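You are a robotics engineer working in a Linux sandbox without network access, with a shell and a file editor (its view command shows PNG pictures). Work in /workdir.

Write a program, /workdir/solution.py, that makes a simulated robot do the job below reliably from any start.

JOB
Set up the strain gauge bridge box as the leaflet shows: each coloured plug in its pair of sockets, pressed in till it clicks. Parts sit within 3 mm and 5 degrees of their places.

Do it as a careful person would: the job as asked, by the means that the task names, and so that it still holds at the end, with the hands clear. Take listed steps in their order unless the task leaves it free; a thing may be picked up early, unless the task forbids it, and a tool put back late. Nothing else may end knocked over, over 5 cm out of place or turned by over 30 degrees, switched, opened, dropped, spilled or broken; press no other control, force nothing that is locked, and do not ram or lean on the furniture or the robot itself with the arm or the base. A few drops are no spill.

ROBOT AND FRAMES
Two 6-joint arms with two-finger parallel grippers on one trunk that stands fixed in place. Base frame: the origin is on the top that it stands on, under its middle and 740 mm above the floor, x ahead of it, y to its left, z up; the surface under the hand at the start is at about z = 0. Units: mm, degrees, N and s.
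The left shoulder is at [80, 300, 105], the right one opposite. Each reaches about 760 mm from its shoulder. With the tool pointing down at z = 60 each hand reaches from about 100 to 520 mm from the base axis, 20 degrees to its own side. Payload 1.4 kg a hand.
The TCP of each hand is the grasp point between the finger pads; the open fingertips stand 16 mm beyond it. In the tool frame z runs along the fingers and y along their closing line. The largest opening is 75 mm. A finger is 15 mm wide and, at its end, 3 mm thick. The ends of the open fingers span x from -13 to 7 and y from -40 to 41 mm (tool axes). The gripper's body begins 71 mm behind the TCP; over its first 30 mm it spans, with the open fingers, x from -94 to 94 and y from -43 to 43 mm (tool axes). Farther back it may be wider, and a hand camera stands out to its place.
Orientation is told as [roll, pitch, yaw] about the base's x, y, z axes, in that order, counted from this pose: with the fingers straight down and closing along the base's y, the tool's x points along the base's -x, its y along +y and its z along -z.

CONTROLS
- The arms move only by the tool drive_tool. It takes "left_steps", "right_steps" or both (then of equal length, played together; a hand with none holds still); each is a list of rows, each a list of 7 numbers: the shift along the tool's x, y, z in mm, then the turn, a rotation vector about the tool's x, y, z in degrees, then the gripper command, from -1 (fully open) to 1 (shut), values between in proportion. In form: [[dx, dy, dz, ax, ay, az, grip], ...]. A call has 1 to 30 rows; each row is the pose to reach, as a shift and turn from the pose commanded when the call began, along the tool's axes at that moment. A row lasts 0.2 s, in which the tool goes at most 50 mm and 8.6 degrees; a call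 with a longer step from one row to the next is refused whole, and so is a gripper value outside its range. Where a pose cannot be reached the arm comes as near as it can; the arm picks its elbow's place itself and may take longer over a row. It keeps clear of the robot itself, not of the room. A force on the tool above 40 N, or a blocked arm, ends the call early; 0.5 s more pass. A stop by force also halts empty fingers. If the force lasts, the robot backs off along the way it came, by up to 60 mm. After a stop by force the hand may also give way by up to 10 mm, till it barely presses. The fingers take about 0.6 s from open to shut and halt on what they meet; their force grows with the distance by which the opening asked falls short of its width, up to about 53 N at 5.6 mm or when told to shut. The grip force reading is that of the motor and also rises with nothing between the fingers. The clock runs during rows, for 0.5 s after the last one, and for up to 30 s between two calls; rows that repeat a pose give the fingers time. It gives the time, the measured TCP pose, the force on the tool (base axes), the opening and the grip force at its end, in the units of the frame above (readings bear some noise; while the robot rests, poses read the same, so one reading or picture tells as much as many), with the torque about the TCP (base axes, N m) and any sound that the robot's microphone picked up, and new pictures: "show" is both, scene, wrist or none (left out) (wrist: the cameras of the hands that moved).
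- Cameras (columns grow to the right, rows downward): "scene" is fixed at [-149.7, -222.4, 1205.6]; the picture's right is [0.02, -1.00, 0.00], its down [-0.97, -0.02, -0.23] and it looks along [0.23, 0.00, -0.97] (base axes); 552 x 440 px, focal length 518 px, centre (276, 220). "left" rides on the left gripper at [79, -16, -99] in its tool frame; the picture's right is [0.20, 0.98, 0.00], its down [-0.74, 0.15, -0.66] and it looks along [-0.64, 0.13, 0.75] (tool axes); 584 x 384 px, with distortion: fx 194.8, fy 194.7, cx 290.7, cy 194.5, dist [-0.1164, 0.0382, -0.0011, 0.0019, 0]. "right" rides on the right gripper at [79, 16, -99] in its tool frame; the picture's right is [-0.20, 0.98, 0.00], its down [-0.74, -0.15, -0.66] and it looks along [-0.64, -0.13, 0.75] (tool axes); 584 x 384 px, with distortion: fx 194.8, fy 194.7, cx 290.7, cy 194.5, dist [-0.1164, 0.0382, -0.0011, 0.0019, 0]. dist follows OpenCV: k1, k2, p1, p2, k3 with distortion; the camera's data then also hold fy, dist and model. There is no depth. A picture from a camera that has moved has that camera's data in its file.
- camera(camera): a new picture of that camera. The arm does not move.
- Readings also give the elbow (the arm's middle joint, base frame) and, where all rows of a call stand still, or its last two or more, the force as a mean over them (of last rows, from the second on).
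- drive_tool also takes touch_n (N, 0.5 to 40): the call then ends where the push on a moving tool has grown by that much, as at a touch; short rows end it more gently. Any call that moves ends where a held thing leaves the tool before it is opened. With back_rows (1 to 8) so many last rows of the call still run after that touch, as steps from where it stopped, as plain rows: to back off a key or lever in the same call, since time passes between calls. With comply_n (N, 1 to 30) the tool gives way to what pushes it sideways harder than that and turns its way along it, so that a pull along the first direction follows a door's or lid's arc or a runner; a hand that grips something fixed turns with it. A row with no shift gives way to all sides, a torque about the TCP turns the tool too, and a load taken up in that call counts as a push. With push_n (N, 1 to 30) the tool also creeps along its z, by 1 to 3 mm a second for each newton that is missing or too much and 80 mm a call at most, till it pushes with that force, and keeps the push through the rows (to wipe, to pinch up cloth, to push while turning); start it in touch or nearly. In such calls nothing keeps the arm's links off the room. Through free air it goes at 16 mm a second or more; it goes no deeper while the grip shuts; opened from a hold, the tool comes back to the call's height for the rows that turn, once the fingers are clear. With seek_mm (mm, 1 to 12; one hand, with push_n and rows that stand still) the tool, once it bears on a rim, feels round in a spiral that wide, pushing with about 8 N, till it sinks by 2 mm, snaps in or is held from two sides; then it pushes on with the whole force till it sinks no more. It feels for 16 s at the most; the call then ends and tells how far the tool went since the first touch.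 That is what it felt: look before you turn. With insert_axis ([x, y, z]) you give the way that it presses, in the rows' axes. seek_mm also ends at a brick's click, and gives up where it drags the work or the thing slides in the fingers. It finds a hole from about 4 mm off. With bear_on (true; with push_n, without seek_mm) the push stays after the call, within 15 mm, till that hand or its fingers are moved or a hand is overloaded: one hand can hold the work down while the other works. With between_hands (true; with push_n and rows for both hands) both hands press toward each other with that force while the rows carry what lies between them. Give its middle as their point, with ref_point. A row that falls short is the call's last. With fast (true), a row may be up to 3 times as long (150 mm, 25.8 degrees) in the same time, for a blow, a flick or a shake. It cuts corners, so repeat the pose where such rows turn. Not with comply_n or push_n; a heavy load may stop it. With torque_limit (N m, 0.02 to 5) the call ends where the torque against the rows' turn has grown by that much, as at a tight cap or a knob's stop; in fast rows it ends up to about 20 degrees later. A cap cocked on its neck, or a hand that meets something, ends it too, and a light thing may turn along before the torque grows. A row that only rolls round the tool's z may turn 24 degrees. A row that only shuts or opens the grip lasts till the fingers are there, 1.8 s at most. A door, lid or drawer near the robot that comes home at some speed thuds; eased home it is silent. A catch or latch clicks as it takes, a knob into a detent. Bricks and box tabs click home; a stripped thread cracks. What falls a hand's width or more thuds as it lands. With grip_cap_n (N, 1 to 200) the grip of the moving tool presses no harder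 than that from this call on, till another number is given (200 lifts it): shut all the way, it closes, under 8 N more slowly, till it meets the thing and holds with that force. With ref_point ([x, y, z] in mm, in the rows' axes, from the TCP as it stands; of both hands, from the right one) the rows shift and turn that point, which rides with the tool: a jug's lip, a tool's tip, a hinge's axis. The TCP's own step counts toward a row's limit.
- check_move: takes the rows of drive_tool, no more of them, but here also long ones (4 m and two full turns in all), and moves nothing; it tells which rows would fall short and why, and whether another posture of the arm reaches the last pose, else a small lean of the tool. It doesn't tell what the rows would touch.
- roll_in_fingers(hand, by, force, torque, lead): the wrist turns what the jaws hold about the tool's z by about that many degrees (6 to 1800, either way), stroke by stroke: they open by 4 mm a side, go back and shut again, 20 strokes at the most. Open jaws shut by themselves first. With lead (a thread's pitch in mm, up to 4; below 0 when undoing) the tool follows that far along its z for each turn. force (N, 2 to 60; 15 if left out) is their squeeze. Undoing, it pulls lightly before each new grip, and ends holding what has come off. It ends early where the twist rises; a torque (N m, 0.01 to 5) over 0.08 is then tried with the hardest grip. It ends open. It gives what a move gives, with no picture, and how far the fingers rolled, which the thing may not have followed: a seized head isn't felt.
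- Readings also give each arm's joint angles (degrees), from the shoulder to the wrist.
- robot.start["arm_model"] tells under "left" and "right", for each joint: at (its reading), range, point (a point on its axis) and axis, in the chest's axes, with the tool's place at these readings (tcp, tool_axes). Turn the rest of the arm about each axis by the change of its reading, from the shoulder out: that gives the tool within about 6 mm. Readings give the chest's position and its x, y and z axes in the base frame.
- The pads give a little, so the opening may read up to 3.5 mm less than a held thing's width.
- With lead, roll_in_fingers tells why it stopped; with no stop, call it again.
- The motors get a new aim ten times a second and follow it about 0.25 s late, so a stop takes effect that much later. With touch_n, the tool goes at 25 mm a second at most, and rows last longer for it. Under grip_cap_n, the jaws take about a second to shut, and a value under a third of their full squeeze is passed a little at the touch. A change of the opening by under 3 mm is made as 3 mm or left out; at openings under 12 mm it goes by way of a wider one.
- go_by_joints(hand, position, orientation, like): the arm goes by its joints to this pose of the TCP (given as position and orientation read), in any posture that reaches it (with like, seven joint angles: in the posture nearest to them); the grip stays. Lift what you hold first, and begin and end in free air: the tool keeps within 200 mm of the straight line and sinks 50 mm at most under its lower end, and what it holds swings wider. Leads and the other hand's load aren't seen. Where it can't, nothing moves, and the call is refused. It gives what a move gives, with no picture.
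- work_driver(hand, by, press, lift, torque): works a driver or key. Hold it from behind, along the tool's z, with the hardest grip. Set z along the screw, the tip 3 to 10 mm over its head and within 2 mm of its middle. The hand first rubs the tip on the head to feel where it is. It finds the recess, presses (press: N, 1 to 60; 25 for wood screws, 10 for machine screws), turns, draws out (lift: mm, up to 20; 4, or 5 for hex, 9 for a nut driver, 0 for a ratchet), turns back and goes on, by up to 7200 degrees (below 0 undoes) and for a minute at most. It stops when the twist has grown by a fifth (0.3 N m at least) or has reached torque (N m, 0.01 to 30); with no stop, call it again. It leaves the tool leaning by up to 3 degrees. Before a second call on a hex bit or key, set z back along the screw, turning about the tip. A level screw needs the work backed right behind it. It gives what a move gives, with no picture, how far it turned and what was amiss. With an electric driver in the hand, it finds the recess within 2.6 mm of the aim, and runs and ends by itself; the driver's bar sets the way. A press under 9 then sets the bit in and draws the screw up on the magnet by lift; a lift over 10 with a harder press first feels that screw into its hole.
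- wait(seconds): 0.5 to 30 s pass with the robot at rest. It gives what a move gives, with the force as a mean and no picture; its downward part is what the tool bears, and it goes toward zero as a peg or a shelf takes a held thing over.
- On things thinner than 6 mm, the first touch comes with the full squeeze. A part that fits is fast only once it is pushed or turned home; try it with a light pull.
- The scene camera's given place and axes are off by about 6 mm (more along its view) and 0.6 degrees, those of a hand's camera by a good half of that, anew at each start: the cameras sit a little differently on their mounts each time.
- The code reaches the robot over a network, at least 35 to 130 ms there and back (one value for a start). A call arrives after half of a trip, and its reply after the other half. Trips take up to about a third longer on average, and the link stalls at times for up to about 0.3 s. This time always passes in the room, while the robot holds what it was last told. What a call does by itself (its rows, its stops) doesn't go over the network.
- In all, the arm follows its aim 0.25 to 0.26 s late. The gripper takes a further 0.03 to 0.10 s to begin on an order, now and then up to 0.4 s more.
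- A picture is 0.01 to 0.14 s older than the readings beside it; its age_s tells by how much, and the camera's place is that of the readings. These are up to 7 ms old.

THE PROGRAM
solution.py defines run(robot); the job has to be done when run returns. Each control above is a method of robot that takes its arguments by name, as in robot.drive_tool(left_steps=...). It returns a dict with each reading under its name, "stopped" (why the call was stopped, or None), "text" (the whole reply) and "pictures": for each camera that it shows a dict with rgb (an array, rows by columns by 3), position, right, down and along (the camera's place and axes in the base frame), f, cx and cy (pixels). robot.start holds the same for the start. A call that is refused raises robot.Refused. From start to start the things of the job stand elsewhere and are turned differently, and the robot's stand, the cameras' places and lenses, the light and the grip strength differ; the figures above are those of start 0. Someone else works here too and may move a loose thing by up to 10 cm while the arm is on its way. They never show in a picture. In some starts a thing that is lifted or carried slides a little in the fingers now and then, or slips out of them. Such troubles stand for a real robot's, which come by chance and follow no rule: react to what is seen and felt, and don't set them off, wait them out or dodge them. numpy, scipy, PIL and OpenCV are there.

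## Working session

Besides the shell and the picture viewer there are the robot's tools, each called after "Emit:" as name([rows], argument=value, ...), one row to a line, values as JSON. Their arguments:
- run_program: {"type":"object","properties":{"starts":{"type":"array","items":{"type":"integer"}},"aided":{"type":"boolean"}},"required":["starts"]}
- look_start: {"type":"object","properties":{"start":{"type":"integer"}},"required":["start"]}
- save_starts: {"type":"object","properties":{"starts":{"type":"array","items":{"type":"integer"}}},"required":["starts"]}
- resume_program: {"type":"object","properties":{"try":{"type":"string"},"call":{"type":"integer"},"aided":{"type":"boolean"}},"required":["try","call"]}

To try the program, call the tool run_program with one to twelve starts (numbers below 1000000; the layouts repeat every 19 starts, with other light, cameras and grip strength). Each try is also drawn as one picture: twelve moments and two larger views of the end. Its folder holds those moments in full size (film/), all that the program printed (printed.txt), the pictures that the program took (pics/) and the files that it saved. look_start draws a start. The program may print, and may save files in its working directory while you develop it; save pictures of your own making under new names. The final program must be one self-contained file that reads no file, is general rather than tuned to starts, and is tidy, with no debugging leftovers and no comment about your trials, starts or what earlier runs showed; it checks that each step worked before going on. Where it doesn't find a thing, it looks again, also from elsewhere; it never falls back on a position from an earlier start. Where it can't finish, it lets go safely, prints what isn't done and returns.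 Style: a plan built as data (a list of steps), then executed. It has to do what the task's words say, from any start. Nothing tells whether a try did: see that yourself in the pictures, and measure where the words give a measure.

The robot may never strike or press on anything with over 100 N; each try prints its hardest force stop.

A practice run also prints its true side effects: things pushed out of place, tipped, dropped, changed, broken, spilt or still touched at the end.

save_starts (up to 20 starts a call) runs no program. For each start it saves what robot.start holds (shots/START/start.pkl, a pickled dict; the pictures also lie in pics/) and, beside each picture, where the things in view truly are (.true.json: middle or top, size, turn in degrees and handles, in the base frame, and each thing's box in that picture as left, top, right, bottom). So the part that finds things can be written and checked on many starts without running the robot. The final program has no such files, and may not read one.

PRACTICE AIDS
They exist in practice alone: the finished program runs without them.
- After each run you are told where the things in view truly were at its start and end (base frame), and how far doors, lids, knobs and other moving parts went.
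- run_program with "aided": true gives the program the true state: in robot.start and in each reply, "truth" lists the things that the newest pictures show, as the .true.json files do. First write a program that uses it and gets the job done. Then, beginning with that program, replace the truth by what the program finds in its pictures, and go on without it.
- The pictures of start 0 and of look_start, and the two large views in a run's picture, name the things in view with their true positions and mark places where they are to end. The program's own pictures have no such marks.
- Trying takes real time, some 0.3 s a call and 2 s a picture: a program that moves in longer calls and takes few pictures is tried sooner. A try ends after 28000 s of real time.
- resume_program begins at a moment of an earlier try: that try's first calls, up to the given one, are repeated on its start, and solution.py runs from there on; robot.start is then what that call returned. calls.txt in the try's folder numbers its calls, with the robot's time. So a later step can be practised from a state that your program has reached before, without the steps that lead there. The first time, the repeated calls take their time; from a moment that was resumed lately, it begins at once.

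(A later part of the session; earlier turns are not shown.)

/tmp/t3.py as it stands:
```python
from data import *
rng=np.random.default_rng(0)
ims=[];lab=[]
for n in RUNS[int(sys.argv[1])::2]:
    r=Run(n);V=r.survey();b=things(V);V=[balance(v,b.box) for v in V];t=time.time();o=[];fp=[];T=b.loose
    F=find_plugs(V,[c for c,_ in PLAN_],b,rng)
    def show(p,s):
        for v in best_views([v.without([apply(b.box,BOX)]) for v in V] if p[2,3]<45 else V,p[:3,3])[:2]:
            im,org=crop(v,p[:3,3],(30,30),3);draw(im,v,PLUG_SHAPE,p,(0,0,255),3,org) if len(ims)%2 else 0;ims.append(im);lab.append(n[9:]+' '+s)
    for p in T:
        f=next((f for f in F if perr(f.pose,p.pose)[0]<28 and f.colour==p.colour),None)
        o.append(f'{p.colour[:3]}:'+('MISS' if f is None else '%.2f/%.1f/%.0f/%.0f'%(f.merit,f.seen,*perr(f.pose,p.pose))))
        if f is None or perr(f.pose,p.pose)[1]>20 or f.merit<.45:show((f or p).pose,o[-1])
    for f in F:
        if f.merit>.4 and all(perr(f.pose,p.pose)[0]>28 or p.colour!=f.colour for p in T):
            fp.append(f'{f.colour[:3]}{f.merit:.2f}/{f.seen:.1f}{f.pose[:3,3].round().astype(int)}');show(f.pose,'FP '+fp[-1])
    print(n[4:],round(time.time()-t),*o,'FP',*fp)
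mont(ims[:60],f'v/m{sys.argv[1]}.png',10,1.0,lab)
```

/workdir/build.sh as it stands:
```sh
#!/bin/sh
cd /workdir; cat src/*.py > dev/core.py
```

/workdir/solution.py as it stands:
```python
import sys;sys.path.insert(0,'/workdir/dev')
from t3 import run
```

```bash
cd /workdir && cat src/g_*.py src/h_*.py src/i_*.py
```

```text
# ---------------------------------------------------------------- finding plugs

IN_HOLDER = shift(0, 0, HOLDER[7, 2] + PLUG_HALF[2])
STANDING_SPREAD = (1.5, 1.5, 0.7, 0.5, 0.5, 1.5)
LYING_SPREAD = (1.2, 1.2, 1.2, 2, 2, 2)


def view_worths(views, place):
    around = place + grid((-22, 0, 22), (-22, 0, 22), [5])
    return np.array([view.fineness(around).mean() for view in views])


def best_views(views, place, count):
    """The views that show the ground round a place best."""
    worths = view_worths(views, place)
    return [views[i] for i in np.argsort(-worths)[:count] if worths[i] >= 0.4 * worths.max()]


def colour_spots(views, colour, places, odds):
    """Those of a 4 mm grid of places where the views agree on a colour with lettering, the clearest first."""
    votes, weights = 0, 0.15
    for view in views:
        weight = np.minimum(view.fineness(places), 1)[..., None] ** 2
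        alike = sample(likeness(view, colour, PLUG_SHAPE.grain), view.project(places)[0])
        votes += weight * (alike - [0.3, -0.2]).clip(0)
        weights += weight
    near, wide = (cv2.GaussianBlur(votes / weights * odds[..., None], (0, 0), blur).prod(2) ** 0.5 for blur in (2.2, 8))
    vote = near - 0.6 * wide
    peaks = (vote > 0.03) & (vote == cv2.dilate(vote, np.ones((9, 9))))
    return list(places[peaks][np.argsort(-vote[peaks])])


def seen_merit(views, colour):
    return functools.partial(PLUG_SHAPE.merit, views, colour)


def resting_merit(views, colour, bench, place):
    """A plug's agreement with the views, less a charge for hovering, sinking in or not lying flat."""
    near = Obstacles([solid for solid in bench.furniture() if Obstacles([solid]).distance([place])[0] < 60] + [TABLE])
    level = BOX_TOP * (place[2] > BOX_TOP)

    def merit(poses, blur):
        points = PLUG_SKIN @ poses[:, :3, :3].transpose(0, 2, 1) + poses[:, None, :3, 3]
        sunk = np.maximum(-near.distance(points.reshape(-1, 3)).reshape(len(poses), -1).min(1), 0)
        height = np.minimum(poses[:, 2, 3] - 8, points[..., 2].min(1) + 6) - level
        charge = 0.012 * height + 0.035 * sunk + 0.1 * (1 - abs(poses[:, 2, 1]))
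        return PLUG_SHAPE.merit(views, colour, poses, blur) - charge
    return merit


def fit_lying_plug(views, colour, bench, place, rng, effort=1):
    """The best pose of a plug that lies in any way near a place, and its merit."""
    merit = resting_merit(views, colour, bench, place)
    ways = rng.choice([rx(90)] * 6 + [rx(70), rx(110), ry(90), rx(180), rx(0)], 880 * effort)
    starts = frame(rz(rng.uniform(0, 360, len(ways))) @ ways, rng.normal(place, (7, 7, 4), (len(ways), 3)))
    upright = starts[:, 2, 2] > 0.9
    starts[upright, 2, 3] = BOX_TOP * (place[2] > BOX_TOP) - PIN_TIPS[2]
    pose, worth = climb(merit, starts, [3, 3, 3, 6, 6, 6], rng, keep=2 * effort, rounds=6)
    for _ in range(2 * effort - 2):
        pose, worth = climb(merit, pose @ frame(ry(np.arange(0, 360, 90))), [2, 2, 2, 6, 4, 6], rng, keep=4, rounds=8)
    return pose, worth


def refit_plug(agreement, pose, spread, rng):
    """The pose of a plug that may be off by about `spread`, or now and then by far more, and its merit."""
    def merit(poses, blur):
        off = inv(pose) @ poses
        moves = np.c_[off[:, :3, 3], Rotation.from_matrix(off[:, :3, :3]).as_rotvec(degrees=True)] / spread
        return agreement(poses, blur) - 0.12 * np.log1p((moves ** 2).sum(1) / 6)

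    starts = pose @ twists(rng.normal(size=(500, 6)) * spread * np.linspace(0, 3, 500)[:, None])
    return climb(merit, starts, 0.7 * np.array(spread), rng, keep=3)


def seek_on_table(shape, colour, views, around, half, rng, known=()):
    """The best pose of a thing that stands on the table within a range of shifts and turns, and its merit."""
    starts = np.array([*known, *(around @ slide(rng.uniform(-1, 1, (2500, 3)) * half))])
    return climb(functools.partial(shape.merit, views, colour), starts, [10, 10, 0, 0, 0, 4], rng, keep=5, rounds=12)


# ---------------------------------------------------------------- finding a way

LEVERS = np.array([7.0, 7.0, 5.5, 4.0, 3.0, 1.6])
UPPER_ARM_CORE = Obstacles([block((-24, 24), (-28, 28), (-24, UPPER_ARM + 24))])
STAND_OBSTACLES = Obstacles(STAND)
PARKED = {"left": np.array([-5.0, -35, 105, 75, 90, 0]), "right": np.array([-25.0, -35, 105, 75, 90, 0])}


class Space:
    """The room that an arm has among solids, with a given opening and what it holds."""

    def __init__(self, arm, solids, opening, grasp=None, berth=0.0):
        self.arm, self.opening, self.berth, self.obstacles = arm, opening, berth, Obstacles(solids, berth)
        self.hand = hand_skin(round(opening), arm.sign)
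        if grasp is not None:
            self.hand = np.vstack([self.hand, apply(inv(grasp.tool), PLUG_SKIN)])
        self.padding = np.clip(0.06 * norm(self.hand) - 1.5, 0, 6)

    def gaps(self, tool):
        """The smallest gap to things, less a padding that grows away from the fingertips, and to the robot itself."""
        arm = self.arm
        gap = (self.obstacles.distance(apply(tool, self.hand)) - self.padding).min()
        if gap < -60:
            return gap, gap
        links = np.vstack([apply(pose, points) for pose, points in zip(arm.links(tool)[1:], LINK_SKINS[1:])])
        # The robot keeps clear of itself by its own readings.
        read = arm.chain(arm.motors(tool))[0]
        hand = apply(read, self.hand)
        own = min(UPPER_ARM_CORE.distance(apply(inv(arm.links(read)[0]), hand)).min(),
                  STAND_OBSTACLES.distance(np.vstack([hand, links])).min() - 10)
        return min(gap, self.obstacles.distance(links).min() - 8), own

    def clearance(self, tool):
        return min(self.gaps(tool))

    def clear_line(self, start, goal, gap):
        """Whether the tool can go straight between two poses. Near the robot itself, the robot is asked."""
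        arm, move, tight = self.arm, untwist(inv(start) @ goal), []
        for part in (0, 1, 0.15, 0.35, 0.65):
            pose = arm.eased(start @ twist(move * part))
            if arm.leeway(pose) < 2 or min(gaps := self.gaps(pose)) < gap:
                return False
            tight.append((gaps[1], part, pose))
        return all(own > 26 or arm.admits(pose, self.opening, 1.5 + 0.7 * self.berth)
                   for own, _, pose in sorted(tight)[:3])

    def route(self, start, goal, margin, rng):
        """Postures that lead from one posture to another with a margin, or None."""
        ends = [(q, self.clearance(self.arm.tool_at(q)) - 2) for q in (start, goal)]
        stops = [start, goal, *self.ways_out(start), *self.ways_out(goal)]

        @functools.cache
        def passable(i, j):
            count = int(norm((stops[i] - stops[j]) * LEVERS) / 20) + 3
            return all(self.clearance(self.arm.tool_at(q))
                       > min(margin, *(gap + 0.08 * norm((q - end) * LEVERS) for end, gap in ends))
                       for q in rng.permutation(np.linspace(stops[i], stops[j], count)))

        for _ in range(4):
            lengths = norm((np.array(stops)[:, None] - stops) * LEVERS) + 40
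            while (previous := dijkstra(lengths, indices=1, return_predecessors=True)[1])[0] >= 0:
                way = [0]
                while way[-1] != 1:
                    way.append(previous[way[-1]])
                blocked = next((leg for leg in zip(way, way[1:]) if not passable(*sorted(leg))), None)
                if blocked is None:
                    return [stops[i] for i in way[1:]]
                lengths[blocked] = lengths[blocked[::-1]] = 0
            swung = [np.r_[(a[0] + b[0]) / 2, a[1] - 14, a[2:]] for a, b in ((start, goal), (goal, start))]
            around = np.array([start, goal, *swung, PARKED[self.arm.side]] * 4)
            stops += list(np.clip(rng.normal(around, 80 / LEVERS), *(self.arm.limits + [4, -4]).T))
        return None

    def ways_out(self, q):
        """Postures above and behind a posture."""
        arm, tool = self.arm, self.arm.tool_at(q)
        lifted = [*(shift(*rz(-arm.sign * q[0]) @ step) @ tool for step in ((0, 0, 50), (0, 0, 110), (35, 0, 50))),
                  tool @ shift(0, 0, -60)]
        drawn_in = [q[0], min(q[1] - 5, -20), 105, 65]
        return [*(arm.solve(pose) for pose in lifted if arm.leeway(arm.eased(pose)) > 2), q - [0, 14, 0, 0, 0, 0],
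                np.array([*drawn_in, *q[4:]]), np.array([*drawn_in, 90, 0])]


# ---------------------------------------------------------------- grasps

@dataclass(eq=False)
class Grasp:
    """The tool's pose in the frame of a plug, and the width between the fingers."""
    tool: np.ndarray
    width: float
    cost: float = 0.0

    def squeezed(self):
        """The grasp once the fingers have squared the plug up and drawn it to their middle."""
        pad = self.tool @ inv(PAD)
        across = np.round(0.7 * pad[:3, 1])
        turn = cv2.Rodrigues(np.cross(pad[:3, 1], across))[0]
        middle = pad[:3, 3] - across * (across @ (pad[:3, 3] + (self.width / 2 - PLUG_HALF[2]) * UP))
        return Grasp(frame(turn @ pad[:3, :3], middle) @ PAD, self.width)


FACES_APART, SIDES_APART, ENDS_APART = 16.0, 34.0, 46.0
LEAST_HOLD = 10.0
PAD = shift(0, 0, -11)


def top_grasps():
    """By the faces, from the top end: these leave room to plug in. The straightest come first."""
    return [Grasp(frame(TOOL_DOWN @ ry(lean) @ rz(roll), (0, 0, 6)) @ PAD, FACES_APART, abs(lean) / 8)
            for lean in (0, 8, -8, 16, -16, 24, -24, 32, -32) for roll in (0, 180)]


def side_grasps():
    """By the narrow sides from any direction, or at a pinch by the top end and one pin, or by the faces."""
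    grasps = []
    for angle, roll, skew in itertools.product(range(0, 360, 10), (0, 180), (0, -7, 7, -14, 14)):
        turn = ry(angle) @ rx(skew) @ rz(roll)
        for back in (0, 2, 4, 7):
            pad, cost = PAD @ shift(0, 0, -back), (skew / 6) ** 2 + back ** 2 / 12 + abs(angle % 180 - 90) / 30
            grasps += [Grasp(frame(TOOL_DOWN @ rz(90) @ turn, (0, 0, z)) @ pad, SIDES_APART, cost + abs(z + 7) / 20)
                       for z in (-7, -3, 3, 8)]
            if abs(angle % 180 - 90) > 35:
                grasps += [Grasp(frame(rx(90) @ TOOL_DOWN @ turn, (x, 0, -7)) @ pad, ENDS_APART, cost + 6)
                           for x in (-PIN_X, PIN_X)]
            grasps.append(Grasp(frame(TOOL_DOWN @ turn) @ pad, FACES_APART, cost + 6))
    return grasps


def gap_between_hands(giver, given, taker, taken):
    """How near two hands come while one takes a plug from the other."""
    return min(Obstacles([apply(given.tool, solid) for solid in hand_solids(given.width + extra, giver.sign)])
               .distance(apply(taken.tool, hand_skin(round(taken.width + 12 - extra), taker.sign))).min()
               for extra in (0, 12))


# ---------------------------------------------------------------- moving about

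class Mover:
    """Both arms over the bench."""

    def __init__(self, robot):
        self.arms = [Arm(robot, "right"), Arm(robot, "left")]
        self.bench = Bench()
        self.rng = np.random.default_rng(0)

    def other(self, arm):
        return self.arms[arm is self.arms[0]]

    def space(self, arm, opening, grasp=None, berth=0.0, but=None, other_tool=None):
        """The room for a planned move, with the other arm parked unless its tool is given."""
        other = self.other(arm)
        other_tool = other.tool_at(PARKED[other.side]) if other_tool is None else other_tool
        return Space(arm, self.bench.solids(but) + other.solids(other_tool), opening, grasp, berth)

    def way(self, arm, posture):
        """A free way to a posture, or None."""
        opening = arm.grasp.width if arm.plug else max(arm.opening, arm.read("opening"))
        space = self.space(arm, opening, arm.grasp, other_tool=self.other(arm).tool)
        return space.route(arm.command, posture, 22, self.rng) or space.route(arm.command, posture, 10, self.rng)

    def go(self, arm, posture):
        if abs(arm.command - posture).max() > 0.1:
            way = self.way(arm, posture)
            if way is None:
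                raise Setback(f"the {arm.side} arm has no free way")
            arm.follow(way)

    def is_parked(self, arm):
        return abs(arm.command - PARKED[arm.side]).max() < 1

    def park(self, arm):
        self.go(arm, PARKED[arm.side])

    def close_in(self, arm, goal, trim=0.0):
        """The last stretch to a pose; backs off if the hand is held up."""
        start = arm.command
        arm.straight(goal, pace=8, trim=trim)
        if norm((arm.tool - goal)[:3, 3]) < 10:
            arm.settle(goal, 0.9, tries=3)
        if norm((arm.tool - goal)[:3, 3]) > 5.5:
            arm.drive([start], pace=10)
            raise Setback(f"the {arm.side} hand was held up")
```

```bash
cd /workdir && cat src/j_*.py
```

```text
# ---------------------------------------------------------------- looking about

SIGHTINGS_PER_ARM = 9
# Merits from which on something may be a plug, is likely to be one, and is one.
DOUBTFUL, LIKELY, SURE = 0.3, 0.45, 0.57
PROUD = 2.5
GROUND = grid(range(-30, 750, 30), range(-840, 841, 30), [0])
PLACES_TO_SEEK_BOX = [(250, -170), (250, 20), (250, -380), (250, 200), (400, -150), (400, 150), (250, 380)]


def resolution(cameras, points):
    """Pixels to the mm that hand cameras would give of level ground at points, beside the fingers."""
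    rays = points - cameras[:, None, :3, 3]
    x, y, z = np.moveaxis(rays @ cameras[:, :3, :3], -1, 0)
    shown = (abs(x) < 1.25 * z) & (-0.92 * z < y) & (y < np.minimum(abs(x) - 0.15 * z, 0.3 * z))
    return shown * 195 * np.sqrt(abs(rays[..., 2]) / norm(rays) ** 3)


class Surveyor(Mover):
    """Takes the hand cameras to good viewpoints, and calibrates the arms."""

    def look(self, arm, at_plug=False):
        """A hand camera's view without the robot and, unless that is what it looks at, without a held plug."""
        view = arm.look().without(STAND + arm.solids()[:2] + self.other(arm).solids())
        bare = view.without([apply(hand.held_pose, solid) for hand in self.arms if hand.plug
                             for solid in (1.05 * PLUG_BODY, PLUG_PINS)])
        if self.bench.box is not None:
            ground = GROUND[(norm(GROUND - self.bench.box[:3, 3]) < 420) & (GROUND[:, 0] < 650)]
            ground = ground[bare.without([apply(self.bench.box, BOX)]).fineness(ground) > 0.3]
            if len(ground) > 40:
                colours = sample(view.rgb, view.project(ground)[0]) + 1
                warmth = colours @ [0.5, 0.5, -1]
                arm.table_colour = np.median(colours[warmth >= np.percentile(warmth, 55)], 0)
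                view.table_colour = bare.table_colour = arm.table_colour
        return view if at_plug else bare

    def viewpoints(self, arm, targets, count=8000):
        """Random poses of a hand camera that show one of the targets, where the arm's model holds well."""
        places = arm.foot + self.rng.uniform((0, -500, 160), (480, 500, 380), (count, 3))
        rays = self.rng.choice(targets, count) - places
        roll, aside, above = self.rng.uniform((0, -25, -32), (360, 25, -18), (count, 3)).T
        slant = np.degrees(np.arccos(rays[:, 2] / norm(rays)))
        cameras = frame(rz(heading(rays)) @ ry(slant) @ rz(roll) @ ry(aside) @ rx(above), places)
        tools = cameras @ inv(arm.mount)
        joints = arm.inverse(tools)
        return cameras[(arm.leeway(tools) > 7) & (joints[:, 2] > 55) & (abs(joints[:, 4] - 90) < 55)]

    def look_from(self, arm, cameras, merits, at_plug=False):
        """The view from the best of these camera poses that the arm can get to."""
        if not at_plug:
            self.park(self.other(arm))
        space = self.space(arm, FULL_OPENING, arm.grasp, other_tool=self.other(arm).tool)
        for camera in cameras[np.argsort(-merits)]:
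            tool = camera @ inv(arm.mount)
            if space.clearance(tool) > 30 and (way := self.way(arm, arm.solve(tool))):
                arm.opening = 0 if arm.plug else 15
                arm.follow(way)
                return self.look(arm, at_plug)
        raise NoView(f"the {arm.side} camera cannot get a view")

    def draw_back(self):
        """Lifts both hands away from the table."""
        for arm in self.arms:
            arm.rest_here()
            arm.drive([arm.command - [0, 18, 0, 0, 0, 0]])
            self.park(arm)

    def find_box(self):
        for x, y in PLACES_TO_SEEK_BOX * 2:
            arm = min(self.arms, key=lambda arm: abs(arm.foot[1] - y))
            area = grid(range(x - 120, x + 121, 40), range(y - 200, y + 201, 40), [BOX_TOP])
            cameras = self.viewpoints(arm, [(x, y, BOX_TOP)])
            view = self.look_from(arm, cameras, np.minimum(resolution(cameras, area), 0.65).sum(1))
            sight = sight_box(view, shift(x, y, 0), (300, 400))
            if sight:
                self.bench.box = levelled(view.pose @ inv(sight[0]))
                return
        raise Setback("the bridge box is not to be seen")

    def sight_box_anew(self, arm, visited):
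        """Sights the box from a posture as unlike the visited ones as can be."""
        bench, sockets = self.bench, apply(self.bench.box, SOCKETS)
        cameras = self.viewpoints(arm, [sockets.mean(0)], 50000)
        fineness = np.sort(resolution(cameras, sockets))[:, 3]
        novelty = norm((arm.inverse(cameras @ inv(arm.mount))[:, None] - visited) * [1, 1, 1, 1, 1, 0.6]).min(1)
        view = self.look_from(arm, cameras, novelty * np.clip((fineness - 0.5) / 0.07, 0.01, 1) + 50 * fineness)
        visited.append(arm.joints)
        sight = sight_box(view, bench.box, (260, 210))
        if sight is None:
            return []
        bench.box = levelled(view.pose @ inv(sight[0]))
        return [Sighting(arm, arm.joints, arm.travel_sense, *sight)]

    def calibrate(self):
        """Fits the arms' errors to sightings of the box, renewing them till they all agree."""
        sightings, visited = [], {arm: [arm.joints] for arm in self.arms}
        for _ in range(90):
            wanting = [arm for arm in self.arms if sum(s.arm is arm for s in sightings) < SIGHTINGS_PER_ARM]
            if wanting:
                sightings += self.sight_box_anew(wanting[0], visited[wanting[0]])
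                continue
            box, misfits, surprise = fit_arm_errors(self.arms, sightings, self.bench.box)
            if misfits.max() < 6 and surprise < 11:
                self.bench.box = box
                return
            del sightings[misfits.argmax()], sightings[0]
            for arm in self.arms:
                arm.set_errors(0 * ERROR_SPREAD)
        raise Setback("the arms could not be calibrated")


class Watcher(Surveyor):
    """Finds the things on the table and keeps track of them."""

    def odds(self, places):
        """How likely a plug is to lie at these places."""
        reach = np.min([norm(places - arm.foot) for arm in self.arms], 0)
        return np.clip((650 - norm(places - self.bench.box[:3, 3])) / 250, 0.15, 1) * (reach < 700)

    def missing(self):
        """The colours of the plugs whose whereabouts are not known, the easiest to tell first."""
        known = {*self.bench.loose, *self.bench.plugged.values(), *(arm.plug for arm in self.arms if arm.plug)}
        colours = Counter(WIRING.values()) - Counter(plug.colour for plug in known)
        return sorted(colours, key=lambda colour: (colour not in HUES, colour))

    def look_best(self, targets, merit, count):
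        """The view of greatest merit; the arm that is out already is preferred."""
        options = [(arm, cameras, merit(cameras)) for arm in self.arms
                   if len(cameras := self.viewpoints(arm, targets, count))]
        if not options:
            raise NoView("no camera can get a view")
        return self.look_from(*max(options, key=lambda o: o[2].max() * (0.75 if self.is_parked(o[0]) else 1)))

    def tour(self, wanted, count):
        """Views that cover the wanted parts of the ground; `wanted` falls where they do."""
        def gain(fineness):
            return np.clip(fineness - 0.35, 0, 0.45) / 0.6

        views = []
        for _ in range(count):
            chosen = wanted > 0.2 * wanted.max()
            places = GROUND[chosen]
            view = self.look_best(places, lambda cameras: gain(resolution(cameras, places)) @ wanted[chosen], 8000)
            shown = view.without([apply(self.bench.box, BOX)]).shows(GROUND)
            wanted *= 1 - (0.4 + 0.6 * shown) * gain(resolution(view.pose[None], GROUND)[0])
            views.append(view)
        return views

    def study(self, place, views, need, but=None):
        """Adds close views from different sides till a place is seen well; gives the best views of it."""
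        walls = Obstacles(self.bench.furniture()[1:] + STAND + self.bench.plug_solids(but))
        around = place + grid((-35, 35), (-35, 35), [0])
        taken = [view.pose[:3, 3] for view in views if norm(view.pose[:3, 3] - place) < 260]

        def merit(cameras):
            rays = cameras[:, :3, 3] - place
            sight = np.min([walls.distance(place + part * rays) for part in (0.15, 0.25, 0.4, 0.6, 0.8)], 0)
            novelty = np.min([norm(cameras[:, :3, 3] - other) for other in [place, *taken]], 0)
            fineness = resolution(cameras, around).min(1)
            return fineness.clip(0, 1.1) * (sight / 12).clip(0.1, 1) * (novelty / 110).clip(0, 1)

        for _ in range(3):
            if views and (view_worths(self.bench.views_of(place, views, but), place).clip(0, 1) ** 2).sum() > need:
                break
            try:
                views.append(self.look_best([place], merit, 40000))
            except NoView:
                if views:
                    break
                raise
            taken.append(views[-1].pose[:3, 3])
        return self.bench.views_of(place, views, but)

    def map_furniture(self, views):
        bench, rng = self.bench, self.rng
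        box, merit = seek_on_table(BOX_SHAPE, "white", views, bench.box, (120, 120, 35), rng, [bench.box])
        if merit > 0.5 and apart(box, bench.box, 100) > 4:
            bench.box = box
        views = [view.without([apply(box, BOX)]) for view in views]
        fits = [seek_on_table(BOARD_SHAPE, "grey", views, box @ shift(x, 25, 0), (130, 170, 40), rng,
                              bench.boards[i:i + 1]) for i, x in enumerate((-280, 280))]
        fits.append(seek_on_table(LEAFLET_SHAPE, "white", views, box @ shift(0, 290, 0), (170, 150, 30), rng,
                                  [bench.leaflet] if bench.boards else []))
        if min(merit, *(fit[1] for fit in fits)) < 0.35:
            raise Setback("box, boards and leaflet are not all to be seen")
        *bench.boards, bench.leaflet = (fit[0] for fit in fits)
        # The resistor board, on the right, has no holder in its far corner.
        bench.holders = [board @ shift(*holder) for board in bench.boards for holder in HOLDERS][:-1]

    def height_in(self, pair, views):
        """How far the plug in a pair of sockets is short of home, or None if there is none."""
        seat = self.bench.seat(pair)
        agreement = seen_merit(self.study(apply(seat, 10 * UP), views, 1.3, but=pair), WIRING[pair])
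        pose, merit = max((refit_plug(agreement, seat @ shift(0, 0, height), (1.3, 1.3, 5, 1, 1, 1), self.rng)
                           for height in (PROUD, 11)), key=lambda fit: fit[1])
        return pose[2, 3] - seat[2, 3] if merit > LIKELY and norm((pose - seat)[:2, 3]) < 7 else None

    def find_standing_plugs(self, views):
        for station in self.bench.holders @ IN_HOLDER:
            shown = self.bench.views_of(station[:3, 3], views)
            merit, colour = max([(0, "")] + [(PLUG_SHAPE.merit(shown, colour, station[None], 2.0)[0], colour)
                                             for colour in self.missing()])
            if merit > DOUBTFUL:
                agreement = seen_merit(self.study(station[:3, 3], views, 0.7), colour)
                self.consider(Plug(colour, *refit_plug(agreement, station, STANDING_SPREAD, self.rng)), SURE)

    def find_lying_plugs(self, views, colour, on_box, least):
        bench = self.bench
        xs, ys = range(-60, 760, 4), range(-860, 860, 4)
        places = grid(xs, ys, [3])
        box = apply(bench.box, BOX)
        clutter = [apply(holder, 1.2 * HOLDER - 10 * UP) for holder in bench.holders]
        clutter += [apply(board, BOARD_LABEL) for board in bench.boards]
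        open_ground = Obstacles([box]).distance(places) < 0 if on_box else Obstacles(clutter).distance(places) > 0
        odds = (self.odds(places) * open_ground).reshape(len(xs), len(ys))
        places = places.reshape(len(xs), len(ys), 3) + (10 + BOX_TOP * on_box) * UP
        known = [apply(bench.leaflet, LEAFLET), *bench.plug_solids()] + ([] if on_box else bench.furniture()[1:3])
        spots = colour_spots([view.without(known) for view in views], colour, places, odds)[:6]
        guesses = [fit_lying_plug(bench.views_of(spot, views), colour, bench, spot, self.rng) for spot in spots]
        for pose, merit in sorted(guesses, key=lambda guess: -guess[1]):
            if merit > DOUBTFUL and colour in self.missing() and self.is_vacant(pose):
                shown = self.study(pose[:3, 3], views, 1.5)
                self.consider(Plug(colour, *fit_lying_plug(shown, colour, bench, pose[:3, 3], self.rng, 2)), least)

    def is_vacant(self, pose):
        return all(apart(plug.pose, pose, 0) > 15 for plug in self.bench.loose)

    def consider(self, plug, least):
        if plug.merit > least and self.is_vacant(plug.pose):
            self.bench.loose.append(plug)

    def survey(self):
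        """Maps the table afresh, looking on and on as long as plugs are missing."""
        bench = self.bench
        covered = [apply(bench.box, BOX), apply(bench.box, LEAFLET + [0, 330, 0])]
        wanted = self.odds(GROUND) * np.where(Obstacles(covered).distance(GROUND + UP) > 0, 1, 0.2)
        views = self.tour(wanted, 8)
        self.map_furniture(views)
        bench.loose = []
        for attempt, least in enumerate(np.linspace(SURE, LIKELY, 4)):
            due = next((pair for pair in WIRING if pair not in bench.plugged), None)
            if attempt and WIRING[due] in self.missing() and self.height_in(due, views) is not None:
                bench.plugged[due] = Plug(WIRING[due], bench.seat(due))
            self.find_standing_plugs(views)
            for on_box in (False, True)[:attempt + 1]:
                for colour in self.missing():
                    self.find_lying_plugs(views, colour, on_box, least)
            if not self.missing() or attempt == 3:
                break
            views += self.tour(wanted, 3)
        bench.mapped = True

    def lost(self, what):
        self.bench.mapped = False
        return Setback(f"{what} is not where it was")

    def locate_resting(self, plug, views):
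        """Corrects the pose of a loose plug; raises Setback if it lies quite otherwise."""
        bench, place = self.bench, plug.pose[:3, 3]
        views = bench.views_of(place, views, plug)
        if stands(plug.pose):
            pose, merit = refit_plug(seen_merit(views, plug.colour), plug.pose, STANDING_SPREAD, self.rng)
        else:
            pose, merit = refit_plug(resting_merit(views, plug.colour, bench, place), plug.pose, LYING_SPREAD, self.rng)
            other = merit < 0.9 and fit_lying_plug(views, plug.colour, bench, place, self.rng, 2)
            if other and other[1] > merit + 0.2:
                pose, merit = other
        if merit < 0.5 * plug.merit:
            raise self.lost(f"the {plug.colour} plug")
        moved, plug.pose = apart(pose, plug.pose), pose
        if moved > 7:
            raise Setback(f"the {plug.colour} plug has moved")

    def fit_grasp(self, arm, views, slack):
        """The grasp that the views show; the plug may have slid by about `slack` since it was last measured."""
        free = 1 - abs(arm.grasp.tool[:3, 1])
        pose, _ = refit_plug(seen_merit(views, arm.plug.colour), arm.tool @ inv(arm.measured_grasp.tool),
                             np.r_[0.7 + slack * free, 0.5 + 2 * slack * (1 - free)], self.rng)
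        return Grasp(inv(pose) @ arm.tool, arm.grasp.width).squeezed()

    def locate_held(self, arm):
        """Checks and trims the grasp by what the hand's camera shows; gives the view past the plug."""
        if arm.read("opening") < LEAST_HOLD:
            raise Setback(f"the {arm.side} hand has lost the plug")
        view = self.look(arm, at_plug=True)
        arm.grasp = self.fit_grasp(arm, [view], 0.6)
        if apart(inv(arm.grasp.tool), inv(arm.measured_grasp.tool)) > 4.5:
            raise arm.slid()
        return view.without([apply(arm.held_pose, solid) for solid in (1.05 * PLUG_BODY, PLUG_PINS)])

    def measure_grasp(self, arm, side_view, slack):
        """Finds how the plug sits in the fingers from the hand's own view and one by the other hand."""
        arm.grasp = arm.measured_grasp = self.fit_grasp(arm, [side_view, self.look(arm, at_plug=True)], slack)
        arm.in_doubt = False

    def inspect_held(self, arm):
        """Shows the plug in a hand to the other hand's camera."""
        viewer = self.other(arm)
        self.go(arm, arm.solve(frame(TOOL_DOWN, (250, 50 * arm.sign, 150))))
        place = arm.held_pose[:3, 3]
        cameras = self.viewpoints(viewer, [place], 40000)
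        rays = cameras[:, :3, 3] - place
        merits = abs(rays @ arm.tool[:3, 1]) / np.maximum(norm(rays), 130) ** 2
        self.measure_grasp(arm, self.look_from(viewer, cameras, merits, at_plug=True), 5)

    def locate_offered(self, giver, taker):
        """The pose of the plug in the giver's hand, as the taker sees it."""
        view = self.look(taker, at_plug=True)
        giver.take_reply(taker.reply)
        pose, _ = refit_plug(seen_merit([view], giver.plug.colour), giver.held_pose, (1.8, 1.8, 1.8, 1, 1, 1), self.rng)
        if apart(pose, giver.held_pose) > 8:
            raise giver.slid()
        return pose

    def check_box(self, view):
        """Raises Setback if a view shows the box elsewhere."""
        view, box = view.without(self.bench.plug_solids()), self.bench.box
        here = BOX_SHAPE.merit([view], "white", box @ slide(grid(range(-4, 5), range(-4, 5), (-1, 0, 1)))).max()
        found, merit = seek_on_table(BOX_SHAPE, "white", [view], box, (110, 110, 30), self.rng, [box])
        shown = np.mean(view.fineness(apply(found, BOX_SHAPE.points[:BOX_SHAPE.edge_count])) > 0.4)
        if apart(found, box, 100) > 7 and shown > 0.33 and merit > max(0.95, here + 0.2):
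            raise self.lost("the box")

    def track_box(self, view, pair):
        """Corrects the box's place by the free sockets near a pair; raises Setback if they are not there."""
        bench = self.bench
        view, camera = view.without(bench.plug_solids()), inv(bench.box) @ view.pose
        numbers, pixels = measure_sockets(view, camera, 6)
        due = view.fineness(apply(bench.box, SOCKETS[:, None] + grid((-7, 7), (-7, 7), [0]))).min(1) > 0.6
        if due[numbers].sum() < 0.7 * due.sum() - 1:
            raise self.lost("the box")
        near = norm(apply(bench.box, SOCKETS[numbers]) - bench.seat(pair)[:3, 3]) < 85
        if near.any():
            misses = view.on_level(pixels[near], BOX_TOP, camera) - SOCKETS[numbers[near]]
            bench.box = bench.box @ shift(*np.median(misses, 0).clip(-4, 4))
```

```bash
cd /workdir && ./build.sh && cp dev/core.py solution.py && rm -rf /tmp/src_028 && cp -r src /tmp/src_028 && python3 -c "import solution; print(len(solution.PLAN))" && grep -nE "open\(|truth|sys\.path|np\.load|imread|imwrite" solution.py
```

```text
17
```

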